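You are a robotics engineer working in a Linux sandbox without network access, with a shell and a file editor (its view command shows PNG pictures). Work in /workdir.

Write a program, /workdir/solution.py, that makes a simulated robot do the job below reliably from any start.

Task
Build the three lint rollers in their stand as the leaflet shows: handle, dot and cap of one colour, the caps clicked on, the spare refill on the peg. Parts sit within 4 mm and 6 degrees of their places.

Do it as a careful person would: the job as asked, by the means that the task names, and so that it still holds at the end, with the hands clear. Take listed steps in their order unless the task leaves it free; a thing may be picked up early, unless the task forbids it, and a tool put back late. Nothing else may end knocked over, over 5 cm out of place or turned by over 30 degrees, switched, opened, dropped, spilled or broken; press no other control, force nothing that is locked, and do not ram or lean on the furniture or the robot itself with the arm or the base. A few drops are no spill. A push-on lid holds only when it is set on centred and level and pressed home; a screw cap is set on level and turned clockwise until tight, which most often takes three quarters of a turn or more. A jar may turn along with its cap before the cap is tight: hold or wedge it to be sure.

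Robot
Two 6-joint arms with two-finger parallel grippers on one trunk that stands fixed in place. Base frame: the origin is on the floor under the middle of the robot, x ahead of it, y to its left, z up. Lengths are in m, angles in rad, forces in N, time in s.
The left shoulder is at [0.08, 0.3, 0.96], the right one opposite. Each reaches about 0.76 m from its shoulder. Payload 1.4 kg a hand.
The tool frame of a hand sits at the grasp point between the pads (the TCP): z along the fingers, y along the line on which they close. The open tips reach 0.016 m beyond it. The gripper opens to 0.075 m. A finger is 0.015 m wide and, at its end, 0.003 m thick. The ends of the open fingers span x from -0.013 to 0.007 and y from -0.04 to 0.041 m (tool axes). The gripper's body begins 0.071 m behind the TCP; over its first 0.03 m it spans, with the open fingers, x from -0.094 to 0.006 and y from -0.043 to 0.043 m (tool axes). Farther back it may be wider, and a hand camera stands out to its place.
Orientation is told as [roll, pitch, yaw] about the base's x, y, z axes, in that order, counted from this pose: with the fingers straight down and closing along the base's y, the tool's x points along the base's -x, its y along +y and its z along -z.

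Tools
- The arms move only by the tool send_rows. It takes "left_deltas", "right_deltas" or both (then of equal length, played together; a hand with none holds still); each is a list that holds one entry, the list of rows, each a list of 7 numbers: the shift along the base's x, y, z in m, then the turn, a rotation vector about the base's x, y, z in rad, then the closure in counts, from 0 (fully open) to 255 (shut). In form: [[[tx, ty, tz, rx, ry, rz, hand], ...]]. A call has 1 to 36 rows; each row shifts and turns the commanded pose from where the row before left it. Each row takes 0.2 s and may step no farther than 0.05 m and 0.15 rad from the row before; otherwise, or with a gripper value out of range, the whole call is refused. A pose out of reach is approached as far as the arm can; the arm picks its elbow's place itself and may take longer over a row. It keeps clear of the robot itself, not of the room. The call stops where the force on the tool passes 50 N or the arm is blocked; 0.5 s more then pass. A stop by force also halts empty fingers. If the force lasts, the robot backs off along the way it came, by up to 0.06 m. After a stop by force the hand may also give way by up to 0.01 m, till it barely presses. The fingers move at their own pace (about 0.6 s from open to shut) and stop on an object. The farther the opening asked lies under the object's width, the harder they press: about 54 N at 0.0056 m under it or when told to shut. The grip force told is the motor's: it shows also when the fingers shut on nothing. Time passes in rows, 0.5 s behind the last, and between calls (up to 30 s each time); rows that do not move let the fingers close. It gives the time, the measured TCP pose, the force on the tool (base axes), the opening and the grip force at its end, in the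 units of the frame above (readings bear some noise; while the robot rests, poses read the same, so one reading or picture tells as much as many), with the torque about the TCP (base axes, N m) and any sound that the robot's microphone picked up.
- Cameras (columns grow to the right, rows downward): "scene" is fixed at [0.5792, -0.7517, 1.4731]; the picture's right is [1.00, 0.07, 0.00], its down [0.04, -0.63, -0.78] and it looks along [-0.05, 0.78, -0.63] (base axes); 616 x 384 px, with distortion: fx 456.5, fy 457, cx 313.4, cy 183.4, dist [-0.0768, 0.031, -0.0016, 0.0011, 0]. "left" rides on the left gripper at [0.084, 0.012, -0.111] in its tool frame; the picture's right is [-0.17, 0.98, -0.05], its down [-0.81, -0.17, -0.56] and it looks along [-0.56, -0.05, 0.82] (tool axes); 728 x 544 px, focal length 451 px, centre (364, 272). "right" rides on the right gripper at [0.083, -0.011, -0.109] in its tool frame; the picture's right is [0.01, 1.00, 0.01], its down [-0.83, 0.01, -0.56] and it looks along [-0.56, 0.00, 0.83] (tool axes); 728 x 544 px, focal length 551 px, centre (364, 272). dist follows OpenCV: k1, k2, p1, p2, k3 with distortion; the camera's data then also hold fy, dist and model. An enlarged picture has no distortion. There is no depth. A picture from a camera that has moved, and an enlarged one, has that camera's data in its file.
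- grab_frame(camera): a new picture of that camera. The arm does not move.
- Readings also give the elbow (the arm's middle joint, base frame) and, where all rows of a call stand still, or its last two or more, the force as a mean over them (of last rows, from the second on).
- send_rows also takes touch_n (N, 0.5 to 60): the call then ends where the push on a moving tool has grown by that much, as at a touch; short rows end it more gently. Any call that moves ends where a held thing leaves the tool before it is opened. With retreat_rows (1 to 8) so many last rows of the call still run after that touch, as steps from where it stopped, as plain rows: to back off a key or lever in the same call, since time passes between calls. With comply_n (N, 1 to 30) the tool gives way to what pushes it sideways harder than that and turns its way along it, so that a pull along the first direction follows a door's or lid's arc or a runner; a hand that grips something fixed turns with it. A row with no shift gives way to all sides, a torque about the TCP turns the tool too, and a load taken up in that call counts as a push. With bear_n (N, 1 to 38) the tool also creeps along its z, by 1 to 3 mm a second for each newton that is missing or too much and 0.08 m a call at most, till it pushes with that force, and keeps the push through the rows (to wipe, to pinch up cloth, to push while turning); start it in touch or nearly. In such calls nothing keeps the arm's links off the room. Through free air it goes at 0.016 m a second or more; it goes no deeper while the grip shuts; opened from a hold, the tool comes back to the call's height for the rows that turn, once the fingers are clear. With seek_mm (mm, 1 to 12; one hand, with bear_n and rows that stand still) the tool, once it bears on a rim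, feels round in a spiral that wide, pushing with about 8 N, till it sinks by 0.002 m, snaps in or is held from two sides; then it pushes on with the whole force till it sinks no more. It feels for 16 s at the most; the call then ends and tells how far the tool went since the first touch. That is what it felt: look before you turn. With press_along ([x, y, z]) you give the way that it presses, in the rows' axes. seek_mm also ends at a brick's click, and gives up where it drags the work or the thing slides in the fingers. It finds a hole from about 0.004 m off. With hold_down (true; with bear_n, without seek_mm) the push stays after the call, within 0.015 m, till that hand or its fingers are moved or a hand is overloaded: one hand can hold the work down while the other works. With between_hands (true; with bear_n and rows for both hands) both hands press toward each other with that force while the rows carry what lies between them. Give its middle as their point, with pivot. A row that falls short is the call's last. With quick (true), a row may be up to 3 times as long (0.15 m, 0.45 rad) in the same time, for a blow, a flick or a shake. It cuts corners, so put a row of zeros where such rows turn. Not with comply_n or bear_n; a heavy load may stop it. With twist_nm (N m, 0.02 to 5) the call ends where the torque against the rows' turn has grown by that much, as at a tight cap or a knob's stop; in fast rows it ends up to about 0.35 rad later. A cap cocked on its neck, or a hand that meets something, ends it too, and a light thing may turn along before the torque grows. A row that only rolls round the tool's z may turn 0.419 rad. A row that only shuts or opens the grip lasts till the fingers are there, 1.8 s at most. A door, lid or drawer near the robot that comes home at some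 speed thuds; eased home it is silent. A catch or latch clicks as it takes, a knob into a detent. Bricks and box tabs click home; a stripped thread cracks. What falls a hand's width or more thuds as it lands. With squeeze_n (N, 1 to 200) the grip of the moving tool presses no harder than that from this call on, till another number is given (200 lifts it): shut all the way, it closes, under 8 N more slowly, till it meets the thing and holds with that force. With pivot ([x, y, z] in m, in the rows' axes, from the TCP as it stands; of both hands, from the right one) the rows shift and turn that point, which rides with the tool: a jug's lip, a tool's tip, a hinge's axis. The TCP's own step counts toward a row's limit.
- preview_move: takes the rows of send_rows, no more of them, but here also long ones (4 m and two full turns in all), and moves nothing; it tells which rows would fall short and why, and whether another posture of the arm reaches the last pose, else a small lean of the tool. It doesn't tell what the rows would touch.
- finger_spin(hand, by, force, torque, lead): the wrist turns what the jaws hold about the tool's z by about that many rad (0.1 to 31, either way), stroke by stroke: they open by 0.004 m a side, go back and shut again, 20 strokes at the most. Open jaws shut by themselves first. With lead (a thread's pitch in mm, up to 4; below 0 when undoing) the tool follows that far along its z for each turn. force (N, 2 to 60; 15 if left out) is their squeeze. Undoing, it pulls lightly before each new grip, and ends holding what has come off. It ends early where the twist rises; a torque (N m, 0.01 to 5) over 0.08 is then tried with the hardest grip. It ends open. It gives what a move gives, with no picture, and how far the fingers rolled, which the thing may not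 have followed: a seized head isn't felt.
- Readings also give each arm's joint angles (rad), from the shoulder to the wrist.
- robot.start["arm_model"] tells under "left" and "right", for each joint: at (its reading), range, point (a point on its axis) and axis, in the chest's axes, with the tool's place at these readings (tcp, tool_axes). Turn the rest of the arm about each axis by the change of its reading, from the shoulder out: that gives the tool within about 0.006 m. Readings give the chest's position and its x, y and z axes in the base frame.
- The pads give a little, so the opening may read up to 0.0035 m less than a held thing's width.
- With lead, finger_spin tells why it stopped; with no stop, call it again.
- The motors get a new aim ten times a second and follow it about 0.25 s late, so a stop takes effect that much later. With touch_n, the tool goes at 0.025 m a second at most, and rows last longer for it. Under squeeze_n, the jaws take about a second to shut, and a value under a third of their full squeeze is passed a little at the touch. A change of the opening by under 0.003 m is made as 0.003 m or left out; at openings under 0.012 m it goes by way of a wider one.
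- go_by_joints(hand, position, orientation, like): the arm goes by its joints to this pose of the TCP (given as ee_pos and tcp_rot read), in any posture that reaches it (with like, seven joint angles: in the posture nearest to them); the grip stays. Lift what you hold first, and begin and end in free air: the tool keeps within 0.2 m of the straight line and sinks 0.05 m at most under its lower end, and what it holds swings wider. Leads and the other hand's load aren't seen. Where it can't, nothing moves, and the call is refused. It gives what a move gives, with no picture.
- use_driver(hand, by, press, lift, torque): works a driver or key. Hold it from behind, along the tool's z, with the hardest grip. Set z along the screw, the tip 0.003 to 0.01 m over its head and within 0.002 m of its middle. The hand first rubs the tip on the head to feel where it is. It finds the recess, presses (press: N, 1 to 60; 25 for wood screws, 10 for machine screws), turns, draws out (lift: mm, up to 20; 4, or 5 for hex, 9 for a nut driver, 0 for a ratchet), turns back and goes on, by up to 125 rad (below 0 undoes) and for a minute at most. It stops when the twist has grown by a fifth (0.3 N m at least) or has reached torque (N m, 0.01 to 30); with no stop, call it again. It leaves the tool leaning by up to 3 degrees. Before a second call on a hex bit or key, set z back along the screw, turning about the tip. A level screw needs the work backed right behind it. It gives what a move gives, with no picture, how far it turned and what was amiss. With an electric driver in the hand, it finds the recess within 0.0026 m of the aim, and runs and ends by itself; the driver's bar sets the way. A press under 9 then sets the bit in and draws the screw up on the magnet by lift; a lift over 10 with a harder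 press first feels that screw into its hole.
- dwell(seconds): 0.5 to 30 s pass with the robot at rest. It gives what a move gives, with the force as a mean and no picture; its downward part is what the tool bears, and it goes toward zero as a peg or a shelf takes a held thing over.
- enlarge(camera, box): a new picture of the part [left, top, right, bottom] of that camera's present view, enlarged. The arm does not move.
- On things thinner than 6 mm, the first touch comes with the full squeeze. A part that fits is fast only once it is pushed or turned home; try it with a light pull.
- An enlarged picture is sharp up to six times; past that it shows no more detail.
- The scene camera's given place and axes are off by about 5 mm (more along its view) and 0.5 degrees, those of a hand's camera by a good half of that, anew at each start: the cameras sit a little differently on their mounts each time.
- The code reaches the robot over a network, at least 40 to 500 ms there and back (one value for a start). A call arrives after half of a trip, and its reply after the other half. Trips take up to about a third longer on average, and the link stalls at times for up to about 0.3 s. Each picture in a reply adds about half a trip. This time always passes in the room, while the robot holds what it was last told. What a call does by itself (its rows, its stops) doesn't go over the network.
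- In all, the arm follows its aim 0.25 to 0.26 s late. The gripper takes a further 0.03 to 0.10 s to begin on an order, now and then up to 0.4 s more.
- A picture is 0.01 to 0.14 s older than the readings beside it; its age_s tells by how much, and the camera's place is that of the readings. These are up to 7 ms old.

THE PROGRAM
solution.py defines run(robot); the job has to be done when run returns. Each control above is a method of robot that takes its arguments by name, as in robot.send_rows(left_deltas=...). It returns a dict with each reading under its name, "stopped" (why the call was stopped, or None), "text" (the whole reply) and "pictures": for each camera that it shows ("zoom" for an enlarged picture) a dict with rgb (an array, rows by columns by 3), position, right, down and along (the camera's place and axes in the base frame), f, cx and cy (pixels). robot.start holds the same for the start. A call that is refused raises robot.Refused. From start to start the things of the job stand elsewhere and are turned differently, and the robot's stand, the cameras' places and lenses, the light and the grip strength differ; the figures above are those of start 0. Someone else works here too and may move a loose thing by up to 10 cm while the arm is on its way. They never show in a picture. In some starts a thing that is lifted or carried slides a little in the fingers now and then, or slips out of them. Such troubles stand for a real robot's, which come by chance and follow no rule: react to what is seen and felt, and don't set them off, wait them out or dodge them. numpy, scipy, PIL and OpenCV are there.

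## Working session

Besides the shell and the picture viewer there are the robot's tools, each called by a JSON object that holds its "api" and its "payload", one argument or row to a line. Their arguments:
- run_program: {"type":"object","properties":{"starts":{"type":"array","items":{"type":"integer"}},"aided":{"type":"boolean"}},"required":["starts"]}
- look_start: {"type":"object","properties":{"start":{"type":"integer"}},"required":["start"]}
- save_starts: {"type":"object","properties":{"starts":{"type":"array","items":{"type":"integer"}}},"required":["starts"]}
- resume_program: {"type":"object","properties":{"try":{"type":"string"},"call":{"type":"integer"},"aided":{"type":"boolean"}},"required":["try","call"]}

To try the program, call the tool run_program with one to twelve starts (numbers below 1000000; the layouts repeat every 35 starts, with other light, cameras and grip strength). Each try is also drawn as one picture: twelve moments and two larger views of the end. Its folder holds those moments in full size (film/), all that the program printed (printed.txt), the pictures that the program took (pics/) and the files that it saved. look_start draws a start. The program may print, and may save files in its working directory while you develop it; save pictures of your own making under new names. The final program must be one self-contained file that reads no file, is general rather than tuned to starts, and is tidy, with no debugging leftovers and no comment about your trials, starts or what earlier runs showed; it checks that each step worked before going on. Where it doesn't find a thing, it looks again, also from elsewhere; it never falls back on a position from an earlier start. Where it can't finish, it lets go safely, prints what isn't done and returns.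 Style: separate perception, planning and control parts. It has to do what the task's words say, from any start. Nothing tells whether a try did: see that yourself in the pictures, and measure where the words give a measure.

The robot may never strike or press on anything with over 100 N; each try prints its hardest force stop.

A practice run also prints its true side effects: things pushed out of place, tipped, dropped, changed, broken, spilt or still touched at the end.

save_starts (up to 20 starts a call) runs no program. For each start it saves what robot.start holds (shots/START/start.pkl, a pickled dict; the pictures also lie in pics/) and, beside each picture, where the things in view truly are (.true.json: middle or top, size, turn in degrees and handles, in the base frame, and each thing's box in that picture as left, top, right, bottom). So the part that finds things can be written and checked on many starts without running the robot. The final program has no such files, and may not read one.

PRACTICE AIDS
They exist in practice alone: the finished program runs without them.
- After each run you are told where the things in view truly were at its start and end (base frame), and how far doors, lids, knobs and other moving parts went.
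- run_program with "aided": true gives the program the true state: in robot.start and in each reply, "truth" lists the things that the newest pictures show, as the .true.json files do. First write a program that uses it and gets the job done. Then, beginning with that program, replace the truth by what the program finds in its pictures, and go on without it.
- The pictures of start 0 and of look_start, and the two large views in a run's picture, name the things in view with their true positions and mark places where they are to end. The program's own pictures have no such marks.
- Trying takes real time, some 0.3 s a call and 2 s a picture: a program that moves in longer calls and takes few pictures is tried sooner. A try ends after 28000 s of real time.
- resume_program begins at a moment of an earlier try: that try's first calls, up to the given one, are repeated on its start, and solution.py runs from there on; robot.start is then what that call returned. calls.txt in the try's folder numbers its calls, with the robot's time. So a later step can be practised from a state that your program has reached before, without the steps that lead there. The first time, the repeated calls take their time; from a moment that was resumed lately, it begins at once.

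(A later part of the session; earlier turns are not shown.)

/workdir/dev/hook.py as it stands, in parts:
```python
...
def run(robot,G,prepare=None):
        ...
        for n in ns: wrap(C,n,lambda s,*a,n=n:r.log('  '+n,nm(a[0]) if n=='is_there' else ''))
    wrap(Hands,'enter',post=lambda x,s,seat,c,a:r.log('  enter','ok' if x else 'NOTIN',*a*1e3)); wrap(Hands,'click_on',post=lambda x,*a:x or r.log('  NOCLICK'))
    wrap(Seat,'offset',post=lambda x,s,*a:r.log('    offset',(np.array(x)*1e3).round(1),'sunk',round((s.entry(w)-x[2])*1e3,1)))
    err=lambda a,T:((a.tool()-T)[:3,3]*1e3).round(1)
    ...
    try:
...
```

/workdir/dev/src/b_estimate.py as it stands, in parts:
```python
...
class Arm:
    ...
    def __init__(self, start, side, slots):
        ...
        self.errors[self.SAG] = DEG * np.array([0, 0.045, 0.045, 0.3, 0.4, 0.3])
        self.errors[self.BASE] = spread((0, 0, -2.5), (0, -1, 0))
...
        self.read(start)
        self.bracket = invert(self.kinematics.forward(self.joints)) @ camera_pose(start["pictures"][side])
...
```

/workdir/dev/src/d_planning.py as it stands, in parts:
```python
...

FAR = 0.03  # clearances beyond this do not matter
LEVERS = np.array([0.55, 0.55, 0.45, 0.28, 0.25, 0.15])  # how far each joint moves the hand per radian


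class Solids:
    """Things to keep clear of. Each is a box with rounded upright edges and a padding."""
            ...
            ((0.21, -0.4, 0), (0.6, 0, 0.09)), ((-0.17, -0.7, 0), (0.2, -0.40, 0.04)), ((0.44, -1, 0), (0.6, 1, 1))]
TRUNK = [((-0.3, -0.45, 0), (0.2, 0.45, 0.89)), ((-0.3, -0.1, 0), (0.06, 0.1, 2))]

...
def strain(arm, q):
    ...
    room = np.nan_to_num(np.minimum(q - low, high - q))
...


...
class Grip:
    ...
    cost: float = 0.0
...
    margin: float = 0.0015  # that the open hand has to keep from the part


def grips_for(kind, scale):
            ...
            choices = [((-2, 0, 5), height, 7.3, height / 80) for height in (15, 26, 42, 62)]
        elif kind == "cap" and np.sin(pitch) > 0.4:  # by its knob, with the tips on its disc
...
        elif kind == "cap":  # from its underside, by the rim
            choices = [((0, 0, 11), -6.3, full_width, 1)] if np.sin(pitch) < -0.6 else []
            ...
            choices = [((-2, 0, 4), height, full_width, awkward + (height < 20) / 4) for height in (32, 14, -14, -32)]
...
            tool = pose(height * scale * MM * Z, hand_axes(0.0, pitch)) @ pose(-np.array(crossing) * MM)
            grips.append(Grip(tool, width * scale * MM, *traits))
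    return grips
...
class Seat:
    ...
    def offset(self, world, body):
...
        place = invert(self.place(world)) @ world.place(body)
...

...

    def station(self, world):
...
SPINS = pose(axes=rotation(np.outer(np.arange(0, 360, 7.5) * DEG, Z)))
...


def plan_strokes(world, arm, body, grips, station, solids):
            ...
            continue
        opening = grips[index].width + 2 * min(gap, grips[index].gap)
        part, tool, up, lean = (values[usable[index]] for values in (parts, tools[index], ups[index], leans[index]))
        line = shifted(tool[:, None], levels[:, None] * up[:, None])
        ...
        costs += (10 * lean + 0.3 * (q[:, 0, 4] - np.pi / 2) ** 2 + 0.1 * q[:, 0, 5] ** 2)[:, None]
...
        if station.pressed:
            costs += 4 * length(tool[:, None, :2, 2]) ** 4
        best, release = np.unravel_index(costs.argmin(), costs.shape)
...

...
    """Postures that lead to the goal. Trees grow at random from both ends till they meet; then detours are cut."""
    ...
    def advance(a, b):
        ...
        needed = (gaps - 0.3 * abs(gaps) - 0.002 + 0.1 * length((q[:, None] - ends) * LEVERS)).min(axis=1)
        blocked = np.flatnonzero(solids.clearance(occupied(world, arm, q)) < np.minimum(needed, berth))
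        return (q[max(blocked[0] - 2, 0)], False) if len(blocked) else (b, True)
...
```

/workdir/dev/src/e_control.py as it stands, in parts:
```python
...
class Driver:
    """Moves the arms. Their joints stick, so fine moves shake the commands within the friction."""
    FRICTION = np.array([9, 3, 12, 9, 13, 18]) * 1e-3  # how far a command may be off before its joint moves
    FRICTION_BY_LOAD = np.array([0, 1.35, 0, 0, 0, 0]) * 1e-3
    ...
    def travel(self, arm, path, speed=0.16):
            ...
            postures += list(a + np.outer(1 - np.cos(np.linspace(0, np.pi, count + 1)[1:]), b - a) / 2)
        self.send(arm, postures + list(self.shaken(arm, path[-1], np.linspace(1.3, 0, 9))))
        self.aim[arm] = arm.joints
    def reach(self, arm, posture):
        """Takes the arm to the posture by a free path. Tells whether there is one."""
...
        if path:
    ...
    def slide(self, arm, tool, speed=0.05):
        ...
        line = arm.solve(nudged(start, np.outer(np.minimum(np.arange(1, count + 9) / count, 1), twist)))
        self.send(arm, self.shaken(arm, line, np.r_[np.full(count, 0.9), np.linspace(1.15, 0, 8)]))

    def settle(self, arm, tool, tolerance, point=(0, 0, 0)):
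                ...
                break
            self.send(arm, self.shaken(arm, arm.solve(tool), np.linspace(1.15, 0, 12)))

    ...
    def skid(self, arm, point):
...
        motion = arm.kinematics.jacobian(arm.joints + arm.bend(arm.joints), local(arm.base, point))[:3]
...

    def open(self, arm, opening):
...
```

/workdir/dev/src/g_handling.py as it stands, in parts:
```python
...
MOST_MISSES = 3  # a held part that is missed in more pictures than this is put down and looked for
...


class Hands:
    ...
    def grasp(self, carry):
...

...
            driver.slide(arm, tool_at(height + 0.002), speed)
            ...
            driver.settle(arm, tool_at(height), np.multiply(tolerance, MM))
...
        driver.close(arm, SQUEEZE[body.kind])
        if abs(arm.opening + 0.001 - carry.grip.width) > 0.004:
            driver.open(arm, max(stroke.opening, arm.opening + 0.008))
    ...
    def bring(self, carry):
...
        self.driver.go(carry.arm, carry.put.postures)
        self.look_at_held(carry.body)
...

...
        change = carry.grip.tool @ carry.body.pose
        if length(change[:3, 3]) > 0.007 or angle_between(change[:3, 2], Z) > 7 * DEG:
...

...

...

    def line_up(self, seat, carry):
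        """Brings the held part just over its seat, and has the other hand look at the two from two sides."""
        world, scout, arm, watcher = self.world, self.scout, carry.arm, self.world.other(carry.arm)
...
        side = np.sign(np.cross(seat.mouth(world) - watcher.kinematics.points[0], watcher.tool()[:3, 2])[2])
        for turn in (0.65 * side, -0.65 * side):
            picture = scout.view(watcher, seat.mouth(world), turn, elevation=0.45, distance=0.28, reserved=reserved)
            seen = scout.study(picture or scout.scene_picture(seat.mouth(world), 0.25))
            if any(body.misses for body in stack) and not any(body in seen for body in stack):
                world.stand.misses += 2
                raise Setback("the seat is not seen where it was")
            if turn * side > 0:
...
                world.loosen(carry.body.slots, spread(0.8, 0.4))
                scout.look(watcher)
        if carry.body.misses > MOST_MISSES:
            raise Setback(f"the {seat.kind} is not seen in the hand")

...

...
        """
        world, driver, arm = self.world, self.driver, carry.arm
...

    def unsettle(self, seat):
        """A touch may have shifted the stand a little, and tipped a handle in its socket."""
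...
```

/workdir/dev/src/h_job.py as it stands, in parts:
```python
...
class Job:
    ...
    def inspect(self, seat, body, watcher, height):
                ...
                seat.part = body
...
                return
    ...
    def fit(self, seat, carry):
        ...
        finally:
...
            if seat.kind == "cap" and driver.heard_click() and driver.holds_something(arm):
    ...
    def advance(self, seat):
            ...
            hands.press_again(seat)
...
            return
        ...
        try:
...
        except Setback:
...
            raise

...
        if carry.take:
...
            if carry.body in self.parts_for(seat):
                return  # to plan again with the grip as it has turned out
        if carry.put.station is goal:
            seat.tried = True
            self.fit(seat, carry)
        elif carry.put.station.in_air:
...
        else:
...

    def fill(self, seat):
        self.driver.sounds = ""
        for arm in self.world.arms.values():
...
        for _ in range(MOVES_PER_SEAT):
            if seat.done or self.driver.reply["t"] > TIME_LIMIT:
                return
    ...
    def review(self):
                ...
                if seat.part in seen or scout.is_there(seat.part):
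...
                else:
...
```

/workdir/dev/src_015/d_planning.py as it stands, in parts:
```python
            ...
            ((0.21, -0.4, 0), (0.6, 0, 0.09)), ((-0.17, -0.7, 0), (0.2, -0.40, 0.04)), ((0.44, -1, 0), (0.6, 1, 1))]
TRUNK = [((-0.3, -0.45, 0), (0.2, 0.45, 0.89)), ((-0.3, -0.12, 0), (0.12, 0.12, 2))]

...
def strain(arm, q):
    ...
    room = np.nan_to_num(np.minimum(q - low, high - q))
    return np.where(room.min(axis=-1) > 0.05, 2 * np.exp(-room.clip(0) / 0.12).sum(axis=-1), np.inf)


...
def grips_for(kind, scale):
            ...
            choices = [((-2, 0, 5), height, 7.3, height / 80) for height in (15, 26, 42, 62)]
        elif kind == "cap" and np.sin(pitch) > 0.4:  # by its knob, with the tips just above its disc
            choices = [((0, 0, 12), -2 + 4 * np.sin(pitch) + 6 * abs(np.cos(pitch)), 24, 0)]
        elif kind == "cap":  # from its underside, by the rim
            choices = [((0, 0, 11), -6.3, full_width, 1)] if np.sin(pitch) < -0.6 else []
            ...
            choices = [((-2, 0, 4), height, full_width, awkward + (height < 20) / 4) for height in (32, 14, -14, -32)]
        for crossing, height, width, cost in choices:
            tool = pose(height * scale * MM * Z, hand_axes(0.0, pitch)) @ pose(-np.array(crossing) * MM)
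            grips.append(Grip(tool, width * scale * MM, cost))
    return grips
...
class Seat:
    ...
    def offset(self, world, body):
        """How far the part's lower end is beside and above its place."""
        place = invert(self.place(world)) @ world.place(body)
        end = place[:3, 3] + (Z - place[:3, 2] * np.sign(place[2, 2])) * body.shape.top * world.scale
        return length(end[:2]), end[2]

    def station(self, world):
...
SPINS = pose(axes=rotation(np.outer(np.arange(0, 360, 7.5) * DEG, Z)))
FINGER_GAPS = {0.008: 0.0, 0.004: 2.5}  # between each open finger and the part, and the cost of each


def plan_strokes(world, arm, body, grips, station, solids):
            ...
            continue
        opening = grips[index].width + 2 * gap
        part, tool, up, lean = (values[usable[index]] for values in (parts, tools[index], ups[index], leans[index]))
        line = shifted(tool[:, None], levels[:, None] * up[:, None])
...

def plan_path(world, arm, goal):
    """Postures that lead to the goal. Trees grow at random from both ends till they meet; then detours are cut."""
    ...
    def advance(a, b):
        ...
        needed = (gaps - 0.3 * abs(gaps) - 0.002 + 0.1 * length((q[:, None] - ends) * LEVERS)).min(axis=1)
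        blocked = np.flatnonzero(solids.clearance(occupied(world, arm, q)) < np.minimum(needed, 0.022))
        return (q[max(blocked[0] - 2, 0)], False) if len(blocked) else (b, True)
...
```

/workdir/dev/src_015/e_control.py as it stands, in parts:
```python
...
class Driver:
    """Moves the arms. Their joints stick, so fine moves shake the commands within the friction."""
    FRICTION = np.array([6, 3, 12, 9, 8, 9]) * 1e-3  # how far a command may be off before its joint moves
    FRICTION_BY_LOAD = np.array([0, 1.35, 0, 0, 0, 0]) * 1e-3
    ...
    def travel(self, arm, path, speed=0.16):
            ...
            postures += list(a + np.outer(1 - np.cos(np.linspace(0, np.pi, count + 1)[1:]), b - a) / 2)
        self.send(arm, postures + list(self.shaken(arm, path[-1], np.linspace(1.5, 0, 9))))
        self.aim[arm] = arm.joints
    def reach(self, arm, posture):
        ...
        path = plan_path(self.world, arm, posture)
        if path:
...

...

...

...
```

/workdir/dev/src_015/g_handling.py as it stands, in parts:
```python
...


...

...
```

```bash
cd /workdir/dev; python3 - <<'E'
from ed import *
sub('b_estimate.py',('''        self.errors[self.BASE] = spread((0, 0, -2.5), (0, -1, 0))
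''','''        self.errors[self.BASE] = spread((0, 0, -2.5), (0, -1, 0))
        self.shunned = []  # postures in which the present step has failed
'''))
sub('d_planning.py',
('((-0.3, -0.12, 0), (0.12, 0.12, 2))','((-0.3, -0.1, 0), (0.06, 0.1, 2))'),
('''    return np.where(room.min(axis=-1) > 0.05, 2 * np.exp(-room.clip(0) / 0.12).sum(axis=-1), np.inf)
''','''    cost = 2 * np.exp(-room.clip(0) / 0.12).sum(axis=-1) + 2 * np.exp(-room[..., 2].clip(0) / 0.25)
    return np.where(room.min(axis=-1) > 0.05, cost, np.inf)
'''),
('''    margin: float = 0.0015  # that the open hand has to keep from the part
''','''    gap: float = 0.008  # between each open finger and the part
    sink: float = 0.0  # how much lower the hand goes at last, to touch down on the part
    margin: float = 0.0015  # that the open hand has to keep from the part
'''),
('''            choices = [((0, 0, 12), -2 + 4 * np.sin(pitch) + 6 * abs(np.cos(pitch)), 24, 0)]
''','''            choices = [((0, 0, 8), -2 + 8 * np.sin(pitch) + 6 * abs(np.cos(pitch)), 24, 0, 0.005, 0.005)]
'''),
('by its knob, with the tips just above its disc','by its knob, with the tips on its disc'),
('''        for crossing, height, width, cost in choices:''','''        for crossing, height, width, *traits in choices:'''),
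('''width * scale * MM, cost))''','''width * scale * MM, *traits))'''),
('''FINGER_GAPS = {0.008: 0.0, 0.004: 2.5}  # between each open finger and the part, and the cost of each
''','''FINGER_GAPS = {np.inf: 0.0, 0.004: 2.5}  # limits on a grip's gap, and the cost of each
'''),
('grips[index].width + 2 * gap\n','grips[index].width + 2 * min(gap, grips[index].gap)\n'),
('''        if station.pressed:
''','''        for posture in arm.shunned:
            costs += 2 * np.exp(-(length((q[:, :1] - posture) * LEVERS) / 0.08) ** 2)
        if station.pressed:
'''),
('''LEVERS = np.array([0.55, 0.55, 0.45, 0.28, 0.25, 0.15])  # how far each joint moves the hand per radian


''',''),
('''FAR = 0.03  # clearances beyond this do not matter
''','''FAR = 0.03  # clearances beyond this do not matter
LEVERS = np.array([0.55, 0.55, 0.45, 0.28, 0.25, 0.15])  # how far each joint moves the hand per radian
'''),
('def plan_path(world, arm, goal):','def plan_path(world, arm, goal, berth):'),
('np.minimum(needed, 0.022)','np.minimum(needed, berth)'),
('''        """How far the part's lower end is beside and above its place."""
        place = invert(self.place(world)) @ world.place(body)
        end = place[:3, 3] + (Z - place[:3, 2] * np.sign(place[2, 2])) * body.shape.top * world.scale
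        return length(end[:2]), end[2]
''','''        """From where the part's lower end belongs to where it is, in the seat's axes."""
        place = invert(self.place(world)) @ world.place(body)
        return place[:3, 3] + (Z - place[:3, 2] * np.sign(place[2, 2])) * body.shape.top * world.scale

    def holds(self, world, body, beside=0.004, above=0.003):
        """Whether the part is down on the seat."""
        offset = self.offset(world, body)
        return length(offset[:2]) < beside and offset[2] < above
'''))
sub('e_control.py',
('np.array([6, 3, 12, 9, 8, 9])','np.array([9, 3, 12, 9, 13, 18])'),
('np.linspace(1.5, 0, 9)','np.linspace(1.3, 0, 9)'),
('path = plan_path(self.world, arm, posture)','path = plan_path(self.world, arm, posture, 0.022) or plan_path(self.world, arm, posture, 0.009)'),
('np.r_[np.full(count, 1.2), np.linspace(1.4, 0, 8)]','np.r_[np.full(count, 0.9), np.linspace(1.15, 0, 8)]'),
('np.linspace(1.5, 0, 12)','np.linspace(1.15, 0, 12)'),
('''        """The level direction in which a point that the arm carries skids when it is pushed against a floor."""
        motion = arm.kinematics.jacobian(arm.joints + arm.bend(arm.joints), local(arm.base, point))[:3]
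        return unit(motion / self.STIFFNESS @ motion[2] * [1, 1, 0])
''','''        """How a point that the arm carries skids on a floor, for each metre that its command lies under it."""
        motion = arm.kinematics.jacobian(arm.joints + arm.bend(arm.joints), local(arm.base, point))[:3]
        give = motion / self.STIFFNESS @ motion[2]
        return give / give[2] - Z
'''))
sub('g_handling.py',
('''# Where a part is set on its seat, try after try (mm): along the way that it skids, so that it skids in, and across.
ENTRY_TRIES = ((-2.5, 0), (-4, 1.5), (-4, -1.5), (-2.5, 0), (-3, 3), (-3, -3), (-6, 0))
''','''ENTRY_AIMS = ((0, 0), (0, 0), (-2, 0), (0, 0), (1, 2), (1, -2), (-3, 0))  # beside a seat's middle, try after try (mm)
'''),
('''((0.036, 0.06, (2, 2, 5)), (0.001, 0.035, 1.2 if body.kind == "cap" else 2))''','''((0.036, 0.06, (2, 2, 6)), (0.001, 0.035, (2, 2, 3)))'''),
('''        driver.close(arm, SQUEEZE[body.kind])
''','''        if carry.grip.sink:
            driver.slide(arm, tool_at(-carry.grip.sink), 0.02)
        driver.close(arm, SQUEEZE[body.kind])
'''),
('''        """Takes the held part to the top of its stroke, and makes sure that it is still held as planned."""
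        self.driver.go(carry.arm, carry.put.postures)
        self.look_at_held(carry.body)
        change''','''        """Takes the held part to the top of its stroke."""
        self.driver.go(carry.arm, carry.put.postures)
        self.look_at_held(carry.body)
        self.check_grip(carry)

    def check_grip(self, carry):
        """Makes sure that the part is still held as planned."""
        change'''))
cut('g_handling.py','    def tool_over(','    def unsettle(','''    def tool_over(self, seat, carry, offset):
        """The tool's pose that has the held part at this offset from its seat."""
        return carry.put.part_at(seat.place(self.world) @ pose(offset)) @ invert(carry.body.pose)

    def hover(self, seat, carry):
        return self.tool_over(seat, carry, (seat.entry(self.world) + 0.014) * Z)

    def line_up(self, seat, carry):
        """Brings the held part just over its seat, and has the other hand look at the two from two sides."""
        world, scout, arm, watcher = self.world, self.scout, carry.arm, self.world.other(carry.arm)
        stack = [seat.base(world), *world.carried(seat.base(world))]
        reserved = [carry.put.postures[-1], carry.put.postures[0], arm.solve(self.hover(seat, carry))]
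        side = np.sign(np.cross(seat.mouth(world) - watcher.kinematics.points[0], watcher.tool()[:3, 2])[2])
        for turn in (0.65 * side, -0.65 * side):
            picture = scout.view(watcher, seat.mouth(world), turn, elevation=0.45, distance=0.28, reserved=reserved)
            seen = scout.study(picture or scout.scene_picture(seat.mouth(world), 0.25))
            if any(body.misses for body in stack) and not any(body in seen for body in stack):
                world.stand.misses += 2
                raise Setback("the seat is not seen where it was")
            if turn * side > 0:
                self.driver.slide(arm, self.hover(seat, carry))
                world.loosen(carry.body.slots, spread(0.8, 0.4))
                scout.look(watcher)
        if carry.body.misses > MOST_MISSES:
            raise Setback(f"the {seat.kind} is not seen in the hand")

    def enter(self, seat, carry, aim):
        """Lowers the held part's end onto its seat in short steps, and tells whether it went in.

        An end that meets a rim would skid off as the arm gives way, so each step steers against that.
        """
        world, driver, arm = self.world, self.driver, carry.arm
        mouth, deep_enough = np.r_[aim, seat.entry(world)], 0.0045 if seat.kind == "cap" else 0.006
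        skid = driver.skid(arm, seat.mouth(world)) @ seat.place(world)[:3, :3]
        start = self.tool_over(seat, carry, mouth + 0.009 * Z - 0.002 * skid)
        driver.settle(arm, start, MM * np.array([1.3, 1.3, 5]), local(start, seat.mouth(world)))
        depth, sunk, steer = 0.0, 0.0, np.zeros(3)
        while sunk < deep_enough and depth < 0.014 + 5 * sunk:
            depth += 0.005
            offset = mouth + steer - depth * Z - (depth - sunk - 0.002) * skid
            driver.slide(arm, self.tool_over(seat, carry, offset), 0.012)
            miss = seat.offset(world, carry.body) - mouth
            sunk, steer = max(-miss[2], 0), (steer - 0.6 * miss * [1, 1, 0]).clip(-0.004, 0.004)
        return sunk >= deep_enough

    def click_on(self, seat, cap):
        """Presses the cap home if it is seen to have found the rod. Tells whether it has clicked."""
        self.scout.look(self.world.other(cap.carrier))
        return self.driver.heard_click() or seat.holds(self.world, cap, 0.0065, 0.004) and self.press_home(seat, cap)

    def press_home(self, seat, body):
        """Bears down on the held part, harder step by step, till a cap clicks or another part is down."""
        world, driver, arm = self.world, self.driver, body.carrier
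        home, point = shifted(arm.tool(), -seat.offset(world, body)[2] * Z), world.place(body)[:3, 3]
        try:
            for force in PRESS_STEPS if body.kind == "cap" else PRESS_STEPS[:2]:
                driver.press(arm, home, force, point)
                above = seat.offset(world, body)[2]
                if driver.heard_click() if body.kind == "cap" else above < 0:
                    return True
                if above < -0.004 - 0.0007 * force:  # more than the arm bends: the part is giving way in the fingers
                    break
            return False
        finally:
            driver.press(arm, home, 0, point)

    def insert(self, seat, carry):
        """Puts the held part on its seat and lets go of it. A cap is let go only when it has clicked."""
        world, driver, arm, body = self.world, self.driver, carry.arm, carry.body
        for attempt, aim in enumerate(MM * np.array(ENTRY_AIMS)):
            if attempt:
                driver.slide(arm, self.hover(seat, carry), 0.03)
                self.unsettle(seat)
                self.look_at_held(body, world.other(arm))
                self.check_grip(carry)
            if attempt % 3 == 0:
                self.line_up(seat, carry)
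                self.check_grip(carry)
            is_in = self.enter(seat, carry, aim)
            if seat.kind == "cap":
                is_in = self.click_on(seat, body)
            elif is_in:
                driver.slide(arm, self.tool_over(seat, carry, carry.put.release * Z), 0.04)
            if is_in:
                return driver.open(arm, carry.put.opening)
        raise Setback("it does not go in")

''')
sub('h_job.py',
('''                beside, above = seat.offset(world, body)
''',''),
('seat.done = beside < 0.004 and above < 0.003 and','seat.done = seat.holds(world, body) and'),
('seat.offset(self.world, body)[1]','seat.offset(self.world, body)[2]'),
('seat.offset(world, seat.part)[1]','seat.offset(world, seat.part)[2]'),
('max(seat.offset(world, seat.part)) < 0.004','seat.holds(world, seat.part, above=0.004)'),
('''        if carry.take:
            hands.take(carry)
            if carry.body in self.parts_for(seat):
                return  # to plan again with the grip as it has turned out
        if carry.put.station is goal:
            seat.tried = True
            self.fit(seat, carry)
        elif carry.put.station.in_air:
            hands.hand_over(carry, goal)
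        else:
            hands.set_down(carry)

    def fill(self, seat):
        self.driver.sounds = ""
''','''        try:
            self.carry_out(carry, seat, goal)
        except Setback:
            carry.arm.shunned.append((carry.take or carry.put).postures[0])
            raise

    def carry_out(self, carry, seat, goal):
        if carry.take:
            self.hands.take(carry)
            if carry.body in self.parts_for(seat):
                return  # to plan again with the grip as it has turned out
        if carry.put.station is goal:
            seat.tried = True
            self.fit(seat, carry)
        elif carry.put.station.in_air:
            self.hands.hand_over(carry, goal)
        else:
            self.hands.set_down(carry)

    def fill(self, seat):
        self.driver.sounds = ""
        for arm in self.world.arms.values():
            arm.shunned.clear()
'''))
sub('/workdir/dev/hook.py',
("lambda x,s,seat,c,a,b:r.log('  enter','ok' if x else 'NOTIN',a*1e3,b*1e3))","lambda x,s,seat,c,a:r.log('  enter','ok' if x else 'NOTIN',*a*1e3)); wrap(Hands,'click_on',post=lambda x,*a:x or r.log('  NOCLICK'))"),
("lambda x,*a:r.log('    offset',(np.array(x)*1e3).round(1)))","lambda x,s,*a:r.log('    offset',(np.array(x)*1e3).round(1),'sunk',round((s.entry(w)-x[2])*1e3,1)))"))
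E
cd ..; python3 dev/build.py h2.py; sed -n 1,30p dev/feas.py | cut -c1-200
```

```text
from tw import *
import time
def pit(T): return np.degrees(np.arctan2(-T[2,2],-T[2,0]))
for i in map(int,sys.argv[1:]):
    w=true_world(i); s=w.scale; out=[]; t0=time.time()
    def goal(kind,k):
        base=SOCKETS[k] if k<3 else PEG
        z={'handle':PLATE_TOP+100,'drum':PLATE_TOP+100+FLANGE_TOP+48,'cap':PLATE_TOP+200-CAP_DEPTH+7.7}; z['refill']=z['drum'] if k<3 else PLATE_TOP+48
        P=pose(w.on_stand(base+z[kind]*Z))
        if kind=='handle': return Station(P,.10,(.002,.012))
        if kind=='cap': return Station(P,.035,pressed=True)
        return Station(P,.118*s if k<3 else .06,(.002,.012,.025,.045) if k<3 else (.002,.012),True)
    for kind,n in(('handle',3),('drum',3),('refill',3),('cap',3),('refill',1)):
        for k in (range(3) if n==3 else [3]):
            col=('orange','teal','blue',None)[k]; g=goal(kind,k)
            for a in w.arms.values(): a.joints=resting_posture(a)
            C=[(plan_route(w,b,g,False),b) for b in w.present(kind) if b.carrier is None and b.colour in(None,col)]
            c,b=min(C,key=lambda c:c[0].cost); c=plan_route(w,b,g); x=''
            if c.arm:
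                a=c.arm; o=w.arms[OTHER[a.side]]; p1=plan_path(w,a,c.take.postures[-1]); a.joints=c.take.postures[-1]; a.opening=c.grip.width; w.put(b,invert(c.grip.tool),spread(1,1),a)
                v=plan_view(w,o,g.pose[:3,3]+[0,0,{'handle':-.06,'cap':0}.get(kind,.06)],np.pi/2*(1 if o.side=='right' else -1)*.7,.35,.27,reserved=c.put.postures)
                if v is not None: o.joints=v; d=w.camera(o.side)[:3,2]; x=f'v{np.degrees(np.arctan2(d[1],d[0])):.0f}'
                else: x='NOVIEW'
                p2=plan_path(w,a,c.put.postures[-1]); x+=f"p{len(p1) if p1 else 'NO'}{len(p2) if p2 else 'NO'}"
            out.append(f"{kind[0]}{k}:"+(f"{c.arm.side[0].upper()}{pit(c.put.part@c.grip.tool):.0f}/{c.cost:.1f}"+('' if c.put.station is g else 'AIR' if c.put.station.in_air else 'TAB')+x if c.arm el
            w.put(b,invert(w.stand.pose)@g.pose,spread(1,1),w.stand)
    print(i,f'{time.time()-t0:.0f}s',' '.join(out),flush=True)
```

```bash
cd /workdir && wc -l dev/src/*.py && export OMP_NUM_THREADS=1 OPENBLAS_NUM_THREADS=1 && python3 -c "import sys; sys.path.insert(0,'dev'); import sol; print('ok')" && ls runs | tail -20 && df -h /workdir | tail -1
```

```text
   351 dev/src/a_geometry.py
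   236 dev/src/b_estimate.py
   425 dev/src/c_vision.py
   487 dev/src/d_planning.py
   125 dev/src/e_control.py
   140 dev/src/f_scout.py
   252 dev/src/g_handling.py
   168 dev/src/h_job.py
  2184 total
ok
013_start3
013_start6
014_start0
014_start13
014_start2
014_start3
015_start1
015_start10
015_start12
015_start15
015_start16
015_start17
015_start4
015_start5
015_start7
015_start8
015_start9
016_start10
016_start7
016_start8
/dev/vda        252G  8.8G   73G  11% /
```

```bash
cd /workdir && cat dev/src/g_handling.py dev/src/h_job.py
```

```text
# ======================================================================================================
# Skills: handling the parts
# ======================================================================================================

SQUEEZE = {"handle": 200, "drum": 40, "refill": 20, "cap": 200}  # N; 200 is the gripper's all
PRESS_STEPS = (6, 12, 18, 23, 28, 33, 38)  # N
MOST_MISSES = 3  # a held part that is missed in more pictures than this is put down and looked for
ENTRY_AIMS = ((0, 0), (0, 0), (-2, 0), (0, 0), (1, 2), (1, -2), (-3, 0))  # beside a seat's middle, try after try (mm)


class Hands:
    """Takes parts, sets them down, passes them on and fits them."""

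    def __init__(self, world, driver, scout):
        self.world, self.driver, self.scout = world, driver, scout
        self.origins = {}  # the station at which each part was last taken

    def withdraw(self, arm, stroke):
        """Goes back to the top of the stroke, the way that the hand came."""
        for _ in range(3):
            tool = arm.tool()
            rise = (arm.tool(stroke.postures[-1]) - tool)[:3, 3] @ stroke.up
            try:
                return self.driver.slide(arm, shifted(tool, rise * stroke.up), 0.06)
            except Setback as setback:
                print(setback)

    def grasp(self, carry):
        """Comes down round the part, looking as it goes, and shuts the fingers on it."""
        world, driver, arm, body, stroke = self.world, self.driver, carry.arm, carry.body, carry.take

        def tool_at(height):
            return shifted(stroke.part_at(world.place(body)) @ carry.grip.tool, height * stroke.up)

        for height, speed, tolerance in ((0.036, 0.06, (2, 2, 6)), (0.001, 0.035, (2, 2, 3))):
            driver.slide(arm, tool_at(height + 0.002), speed)
            if body not in self.scout.look(arm) and body.misses and not isinstance(body.carrier, Arm):
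                raise Setback(f"the {body.kind} is not seen between the fingers")
            driver.settle(arm, tool_at(height), np.multiply(tolerance, MM))
        if carry.grip.sink:
            driver.slide(arm, tool_at(-carry.grip.sink), 0.02)
        driver.close(arm, SQUEEZE[body.kind])
        if abs(arm.opening + 0.001 - carry.grip.width) > 0.004:
            driver.open(arm, max(stroke.opening, arm.opening + 0.008))
            body.misses += 1
            raise Setback(f"the fingers missed the {body.kind}")
        world.hand_to(body, arm)
        world.centre_in_hand(body)

    def take(self, carry):
        world, scout, arm, body, stroke = self.world, self.scout, carry.arm, carry.body, carry.take
        self.driver.open(arm, stroke.opening)
        self.driver.go(arm, stroke.postures)
        scout.study(scout.scene_picture(body.pose[:3, 3], 0.3), scout.picture(arm))
        near = [other for other in world.carried(None) if length((other.pose - body.pose)[:3, 3]) < 0.25]
        if any(other.misses for other in near):
            scout.check(near)
            self.driver.go(arm, stroke.postures)
        if length((world.place(body) - stroke.part)[:3, 3]) > 0.006:
            raise Setback(f"the {body.kind} has shifted")
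        self.origins[body] = stroke.station
        try:
            self.grasp(carry)
        finally:
            self.withdraw(arm, stroke)
        self.look_at_held(body)

    def look_at_held(self, body, *more_arms):
        """Measures how the part lies in the fingers."""
        arm = body.carrier
        if not self.driver.holds_something(arm):
            raise Setback(f"the {body.kind} slipped out of the fingers")
        pictures = [self.scout.picture(each) for each in (arm, *more_arms)]
        if body not in self.scout.study(*pictures):
            self.world.loosen(body.slots, spread((8, 1, 8), (2, 12, 2)))
            self.scout.study(*pictures)

    def bring(self, carry):
        """Takes the held part to the top of its stroke."""
        self.driver.go(carry.arm, carry.put.postures)
        self.look_at_held(carry.body)
        self.check_grip(carry)

    def check_grip(self, carry):
        """Makes sure that the part is still held as planned."""
        change = carry.grip.tool @ carry.body.pose
        if length(change[:3, 3]) > 0.007 or angle_between(change[:3, 2], Z) > 7 * DEG:
            raise Setback(f"the {carry.body.kind} has slid in the fingers")

    def set_down(self, carry):
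        arm, body, stroke = carry.arm, carry.body, carry.put
        self.bring(carry)
        tool = stroke.part @ invert(body.pose)
        try:
            self.driver.slide(arm, shifted(tool, 0.011 * Z))
            self.driver.settle(arm, shifted(tool, 0.009 * Z), 0.002)
            self.driver.slide(arm, shifted(tool, -0.002 * Z), 0.02)
            self.driver.open(arm, stroke.opening)
            self.world.put(body, stroke.part, spread(3, 1))
            body.misses = 1  # it has yet to be seen standing there
        finally:
            self.withdraw(arm, stroke)

    def put_away(self, body):
        carry = plan_parking(self.world, body, self.origins[body])
        if carry.arm is None:
            raise Impasse(f"there is no place to put the {body.kind} down")
        self.set_down(carry)

    def let_go(self, body):
        """Lowers the held part as far as there is room, and opens the hand there."""
        arm = body.carrier
        tools = shifted(arm.tool(), np.outer(np.arange(0, -0.4, -0.004), Z))
        q = np.nan_to_num(arm.solve(tools))
        free = np.isfinite(strain(arm, q)) & (surroundings(self.world).clearance(occupied(self.world, arm, q)) > 0)
        self.driver.slide(arm, tools[max(free.argmin() - 1, 0)])
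        self.driver.open(arm, arm.opening + 0.016)
        self.scout.lose(body)
        self.driver.slide(arm, tools[0])

    def hand_over(self, carry, goal):
        world, driver, giver, body = self.world, self.driver, carry.arm, carry.body
        driver.go(giver, carry.put.postures[::-1])
        self.look_at_held(body)
        station = replace(carry.put.station, pose=world.place(body))
        takeover = plan_takeover(world, body, station, goal, giver, giver.joints)
        if takeover.arm is None:
            raise Setback(f"the other hand cannot take the {body.kind}")
        driver.open(takeover.arm, takeover.take.opening)
        if not driver.reach(takeover.arm, takeover.take.postures[-1]):
            raise Setback(f"the other hand cannot get to the {body.kind}")
        self.look_at_held(body, takeover.arm)
        try:
            self.grasp(takeover)
        except Setback:
            self.withdraw(takeover.arm, takeover.take)
            raise
        driver.open(giver, carry.put.opening)
        self.withdraw(giver, carry.put)
        driver.rest(giver)
        self.look_at_held(body)

    def tool_over(self, seat, carry, offset):
        """The tool's pose that has the held part at this offset from its seat."""
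        return carry.put.part_at(seat.place(self.world) @ pose(offset)) @ invert(carry.body.pose)

    def hover(self, seat, carry):
        return self.tool_over(seat, carry, (seat.entry(self.world) + 0.014) * Z)

    def line_up(self, seat, carry):
        """Brings the held part just over its seat, and has the other hand look at the two from two sides."""
        world, scout, arm, watcher = self.world, self.scout, carry.arm, self.world.other(carry.arm)
        stack = [seat.base(world), *world.carried(seat.base(world))]
        reserved = [carry.put.postures[-1], carry.put.postures[0], arm.solve(self.hover(seat, carry))]
        side = np.sign(np.cross(seat.mouth(world) - watcher.kinematics.points[0], watcher.tool()[:3, 2])[2])
        for turn in (0.65 * side, -0.65 * side):
            picture = scout.view(watcher, seat.mouth(world), turn, elevation=0.45, distance=0.28, reserved=reserved)
            seen = scout.study(picture or scout.scene_picture(seat.mouth(world), 0.25))
            if any(body.misses for body in stack) and not any(body in seen for body in stack):
                world.stand.misses += 2
                raise Setback("the seat is not seen where it was")
            if turn * side > 0:
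                self.driver.slide(arm, self.hover(seat, carry))
                world.loosen(carry.body.slots, spread(0.8, 0.4))
                scout.look(watcher)
        if carry.body.misses > MOST_MISSES:
            raise Setback(f"the {seat.kind} is not seen in the hand")

    def enter(self, seat, carry, aim):
        """Lowers the held part's end onto its seat in short steps, and tells whether it went in.

        An end that meets a rim would skid off as the arm gives way, so each step steers against that.
        """
        world, driver, arm = self.world, self.driver, carry.arm
        mouth, deep_enough = np.r_[aim, seat.entry(world)], 0.0045 if seat.kind == "cap" else 0.006
        skid = driver.skid(arm, seat.mouth(world)) @ seat.place(world)[:3, :3]
        start = self.tool_over(seat, carry, mouth + 0.009 * Z - 0.002 * skid)
        driver.settle(arm, start, MM * np.array([1.3, 1.3, 5]), local(start, seat.mouth(world)))
        depth, sunk, steer = 0.0, 0.0, np.zeros(3)
        while sunk < deep_enough and depth < 0.014 + 5 * sunk:
            depth += 0.005
            offset = mouth + steer - depth * Z - (depth - sunk - 0.002) * skid
            driver.slide(arm, self.tool_over(seat, carry, offset), 0.012)
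            miss = seat.offset(world, carry.body) - mouth
            sunk, steer = max(-miss[2], 0), (steer - 0.6 * miss * [1, 1, 0]).clip(-0.004, 0.004)
        return sunk >= deep_enough

    def click_on(self, seat, cap):
        """Presses the cap home if it is seen to have found the rod. Tells whether it has clicked."""
        self.scout.look(self.world.other(cap.carrier))
        return self.driver.heard_click() or seat.holds(self.world, cap, 0.0065, 0.004) and self.press_home(seat, cap)

    def press_home(self, seat, body):
        """Bears down on the held part, harder step by step, till a cap clicks or another part is down."""
        world, driver, arm = self.world, self.driver, body.carrier
        home, point = shifted(arm.tool(), -seat.offset(world, body)[2] * Z), world.place(body)[:3, 3]
        try:
            for force in PRESS_STEPS if body.kind == "cap" else PRESS_STEPS[:2]:
                driver.press(arm, home, force, point)
                above = seat.offset(world, body)[2]
                if driver.heard_click() if body.kind == "cap" else above < 0:
                    return True
                if above < -0.004 - 0.0007 * force:  # more than the arm bends: the part is giving way in the fingers
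                    break
            return False
        finally:
            driver.press(arm, home, 0, point)

    def insert(self, seat, carry):
        """Puts the held part on its seat and lets go of it. A cap is let go only when it has clicked."""
        world, driver, arm, body = self.world, self.driver, carry.arm, carry.body
        for attempt, aim in enumerate(MM * np.array(ENTRY_AIMS)):
            if attempt:
                driver.slide(arm, self.hover(seat, carry), 0.03)
                self.unsettle(seat)
                self.look_at_held(body, world.other(arm))
                self.check_grip(carry)
            if attempt % 3 == 0:
                self.line_up(seat, carry)
                self.check_grip(carry)
            is_in = self.enter(seat, carry, aim)
            if seat.kind == "cap":
                is_in = self.click_on(seat, body)
            elif is_in:
                driver.slide(arm, self.tool_over(seat, carry, carry.put.release * Z), 0.04)
            if is_in:
                return driver.open(arm, carry.put.opening)
        raise Setback("it does not go in")

    def unsettle(self, seat):
        """A touch may have shifted the stand a little, and tipped a handle in its socket."""
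        self.world.loosen(self.world.stand.slots, spread((0.5, 0.5, 0), (0, 0, 0.2)))
        if seat.handle:
            self.world.loosen(seat.handle.part.slots, spread((0.4, 0.4, 0), 0.3))

    def press_again(self, seat):
        """Grips a part that is on its seat but not home, and presses it down."""
        world, body = self.world, seat.part
        station = replace(seat.station(world), pose=world.place(body), releases=(0.0,), either_end=False)
        takes = plan_takes(world, body, station, world.arms.values(), surroundings(world, [body]))
        if not takes:
            raise Impasse("it cannot be gripped again")
        carry = min(takes, key=lambda take: take.cost)
        self.driver.open(carry.arm, carry.take.opening)
        self.driver.go(carry.arm, carry.take.postures)
        try:
            self.grasp(carry)
            self.press_home(seat, body)
        finally:
            self.driver.open(carry.arm, carry.take.opening)
            world.hand_to(body, seat.base(world))
            self.withdraw(carry.arm, carry.take)
# ======================================================================================================
# Job
# ======================================================================================================

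MOVES_PER_SEAT = 12
PASSES = 3
TIME_LIMIT = 7000  # s


class Job:
    def __init__(self, robot):
        self.world = World(robot.start)
        self.driver = Driver(robot, self.world)
        self.scout = Scout(robot, self.world, self.driver)
        self.hands = Hands(self.world, self.driver, self.scout)
        self.seats = leaflet_steps()

    def held_parts(self):
        """The parts in the hands. One that has left its hand is lost."""
        held = [body for arm in self.world.arms.values() for body in self.world.carried(arm)]
        for body in held:
            if not self.driver.holds_something(body.carrier):
                self.scout.lose(body)
        return [body for body in held if body in self.world.bodies]

    def parts_for(self, seat):
        """The parts that may go on the seat; only the one in hand, if there is one."""
        parts = [part for part in self.world.present(seat.kind) if not isinstance(part.carrier, Body)]
        if seat.dot is not None:
            match = parts_by_dot(self.world, seat.kind, self.scout.dots).get(seat.dot)
            parts = [part for part in parts if part is match]
        return [part for part in parts if part.carrier] or parts

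    def inspect(self, seat, body, watcher, height):
        """Sees whether a part that was let go so high over its seat is on it, and whether it is home."""
        world, scout = self.world, self.scout
        self.hands.unsettle(seat)
        for rise in (0, height) if height > 0.01 else (0,):
            place = pose(seat.middle * MM * world.scale + rise * Z)
            world.put(body, place, spread((0.7, 0.7, 6), 0.5), seat.base(world))
            if watcher and body in scout.look(watcher) or scout.is_there(body):
                seat.part = body
                seat.done = seat.holds(world, body) and (seat.kind != "cap" or self.driver.heard_click())
                return
        seat.part = None
        scout.lose(body)

    def fit(self, seat, carry):
        driver, arm, body = self.driver, carry.arm, carry.body
        self.hands.bring(carry)
        try:
            self.hands.insert(seat, carry)
        finally:
            height = seat.offset(self.world, body)[2]
            if seat.kind == "cap" and driver.heard_click() and driver.holds_something(arm):
                driver.open(arm, carry.put.opening)
            self.hands.withdraw(arm, carry.put)
            if not driver.holds_something(arm):
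                self.inspect(seat, body, self.world.other(arm), height)

    def advance(self, seat):
        """Does the next thing that brings a part to the seat."""
        world, scout, hands = self.world, self.scout, self.hands
        for body in self.held_parts():
            if seat.part or body not in self.parts_for(seat) or body.misses > MOST_MISSES:
                hands.put_away(body)
        scout.check([body for body in world.carried(None) if body.misses > 1 or body in self.parts_for(seat)])
        if seat.part:
            hands.press_again(seat)
            self.inspect(seat, seat.part, None, seat.offset(world, seat.part)[2])
            return
        if scout.last_seen is not None or not self.parts_for(seat):
            scout.search()
            if seat.kind in missing_kinds(world) and seat.tried:
                self.inspect(seat, world.add(seat.kind, pose(), np.zeros(6)), None, 0)
                scout.last_seen = None
                if seat.part:
                    return
        if not self.parts_for(seat):
            raise Impasse("its part is nowhere to be seen")
        goal = seat.station(world)
        carry = plan_next(world, self.parts_for(seat), goal)
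        if carry.arm is None:
            raise Impasse("no way was found to bring its part there")
        try:
            self.carry_out(carry, seat, goal)
        except Setback:
            carry.arm.shunned.append((carry.take or carry.put).postures[0])
            raise

    def carry_out(self, carry, seat, goal):
        if carry.take:
            self.hands.take(carry)
            if carry.body in self.parts_for(seat):
                return  # to plan again with the grip as it has turned out
        if carry.put.station is goal:
            seat.tried = True
            self.fit(seat, carry)
        elif carry.put.station.in_air:
            self.hands.hand_over(carry, goal)
        else:
            self.hands.set_down(carry)

    def fill(self, seat):
        self.driver.sounds = ""
        for arm in self.world.arms.values():
            arm.shunned.clear()
        for _ in range(MOVES_PER_SEAT):
            if seat.done or self.driver.reply["t"] > TIME_LIMIT:
                return
            try:
                self.advance(seat)
            except Setback as setback:
                print(f"{seat.name}: {setback}")
                if isinstance(setback, Impasse):
                    return

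    def review(self):
        """Looks the whole stand over, and reopens the seats whose parts are not home."""
        world, scout, seen = self.world, self.scout, []
        for arm in world.arms.values():
            self.driver.rest(world.other(arm))
            seen += scout.study(scout.view(arm, world.on_stand(130 * Z), elevation=0.5, distance=0.4))
        for seat in self.seats:
            if seat.done and seat.kind in ("refill", "cap"):
                if seat.part in seen or scout.is_there(seat.part):
                    seat.done = seat.holds(world, seat.part, above=0.004)
                else:
                    scout.lose(seat.part)
                    seat.part, seat.done = None, False

    def clear_hands(self):
        for body in self.held_parts():
            try:
                self.hands.put_away(body)
            except Impasse:
                self.hands.let_go(body)
        for arm in 2 * list(self.world.arms.values()):
            self.driver.rest(arm)

    def run(self):
        if all(persist(step) for step in (self.scout.calibrate, self.scout.search)):
            for _ in range(PASSES):
                for seat in self.seats:
                    if seat.after is None or seat.after.done:
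                        self.fill(seat)
                persist(self.clear_hands)
                persist(self.review)
                if all(seat.done for seat in self.seats):
                    break
        persist(self.clear_hands)
        open_seats = [seat.name for seat in self.seats if not seat.done]
        print("Not done: " + ", ".join(open_seats) if open_seats else "All parts are in their places.")


def persist(step, times=3):
    """Repeats a step till it goes through. Tells whether it did."""
    for _ in range(times):
        try:
            step()
            return True
        except Setback as setback:
            print(setback)
    return False


def run(robot):
    Job(robot).run()
```

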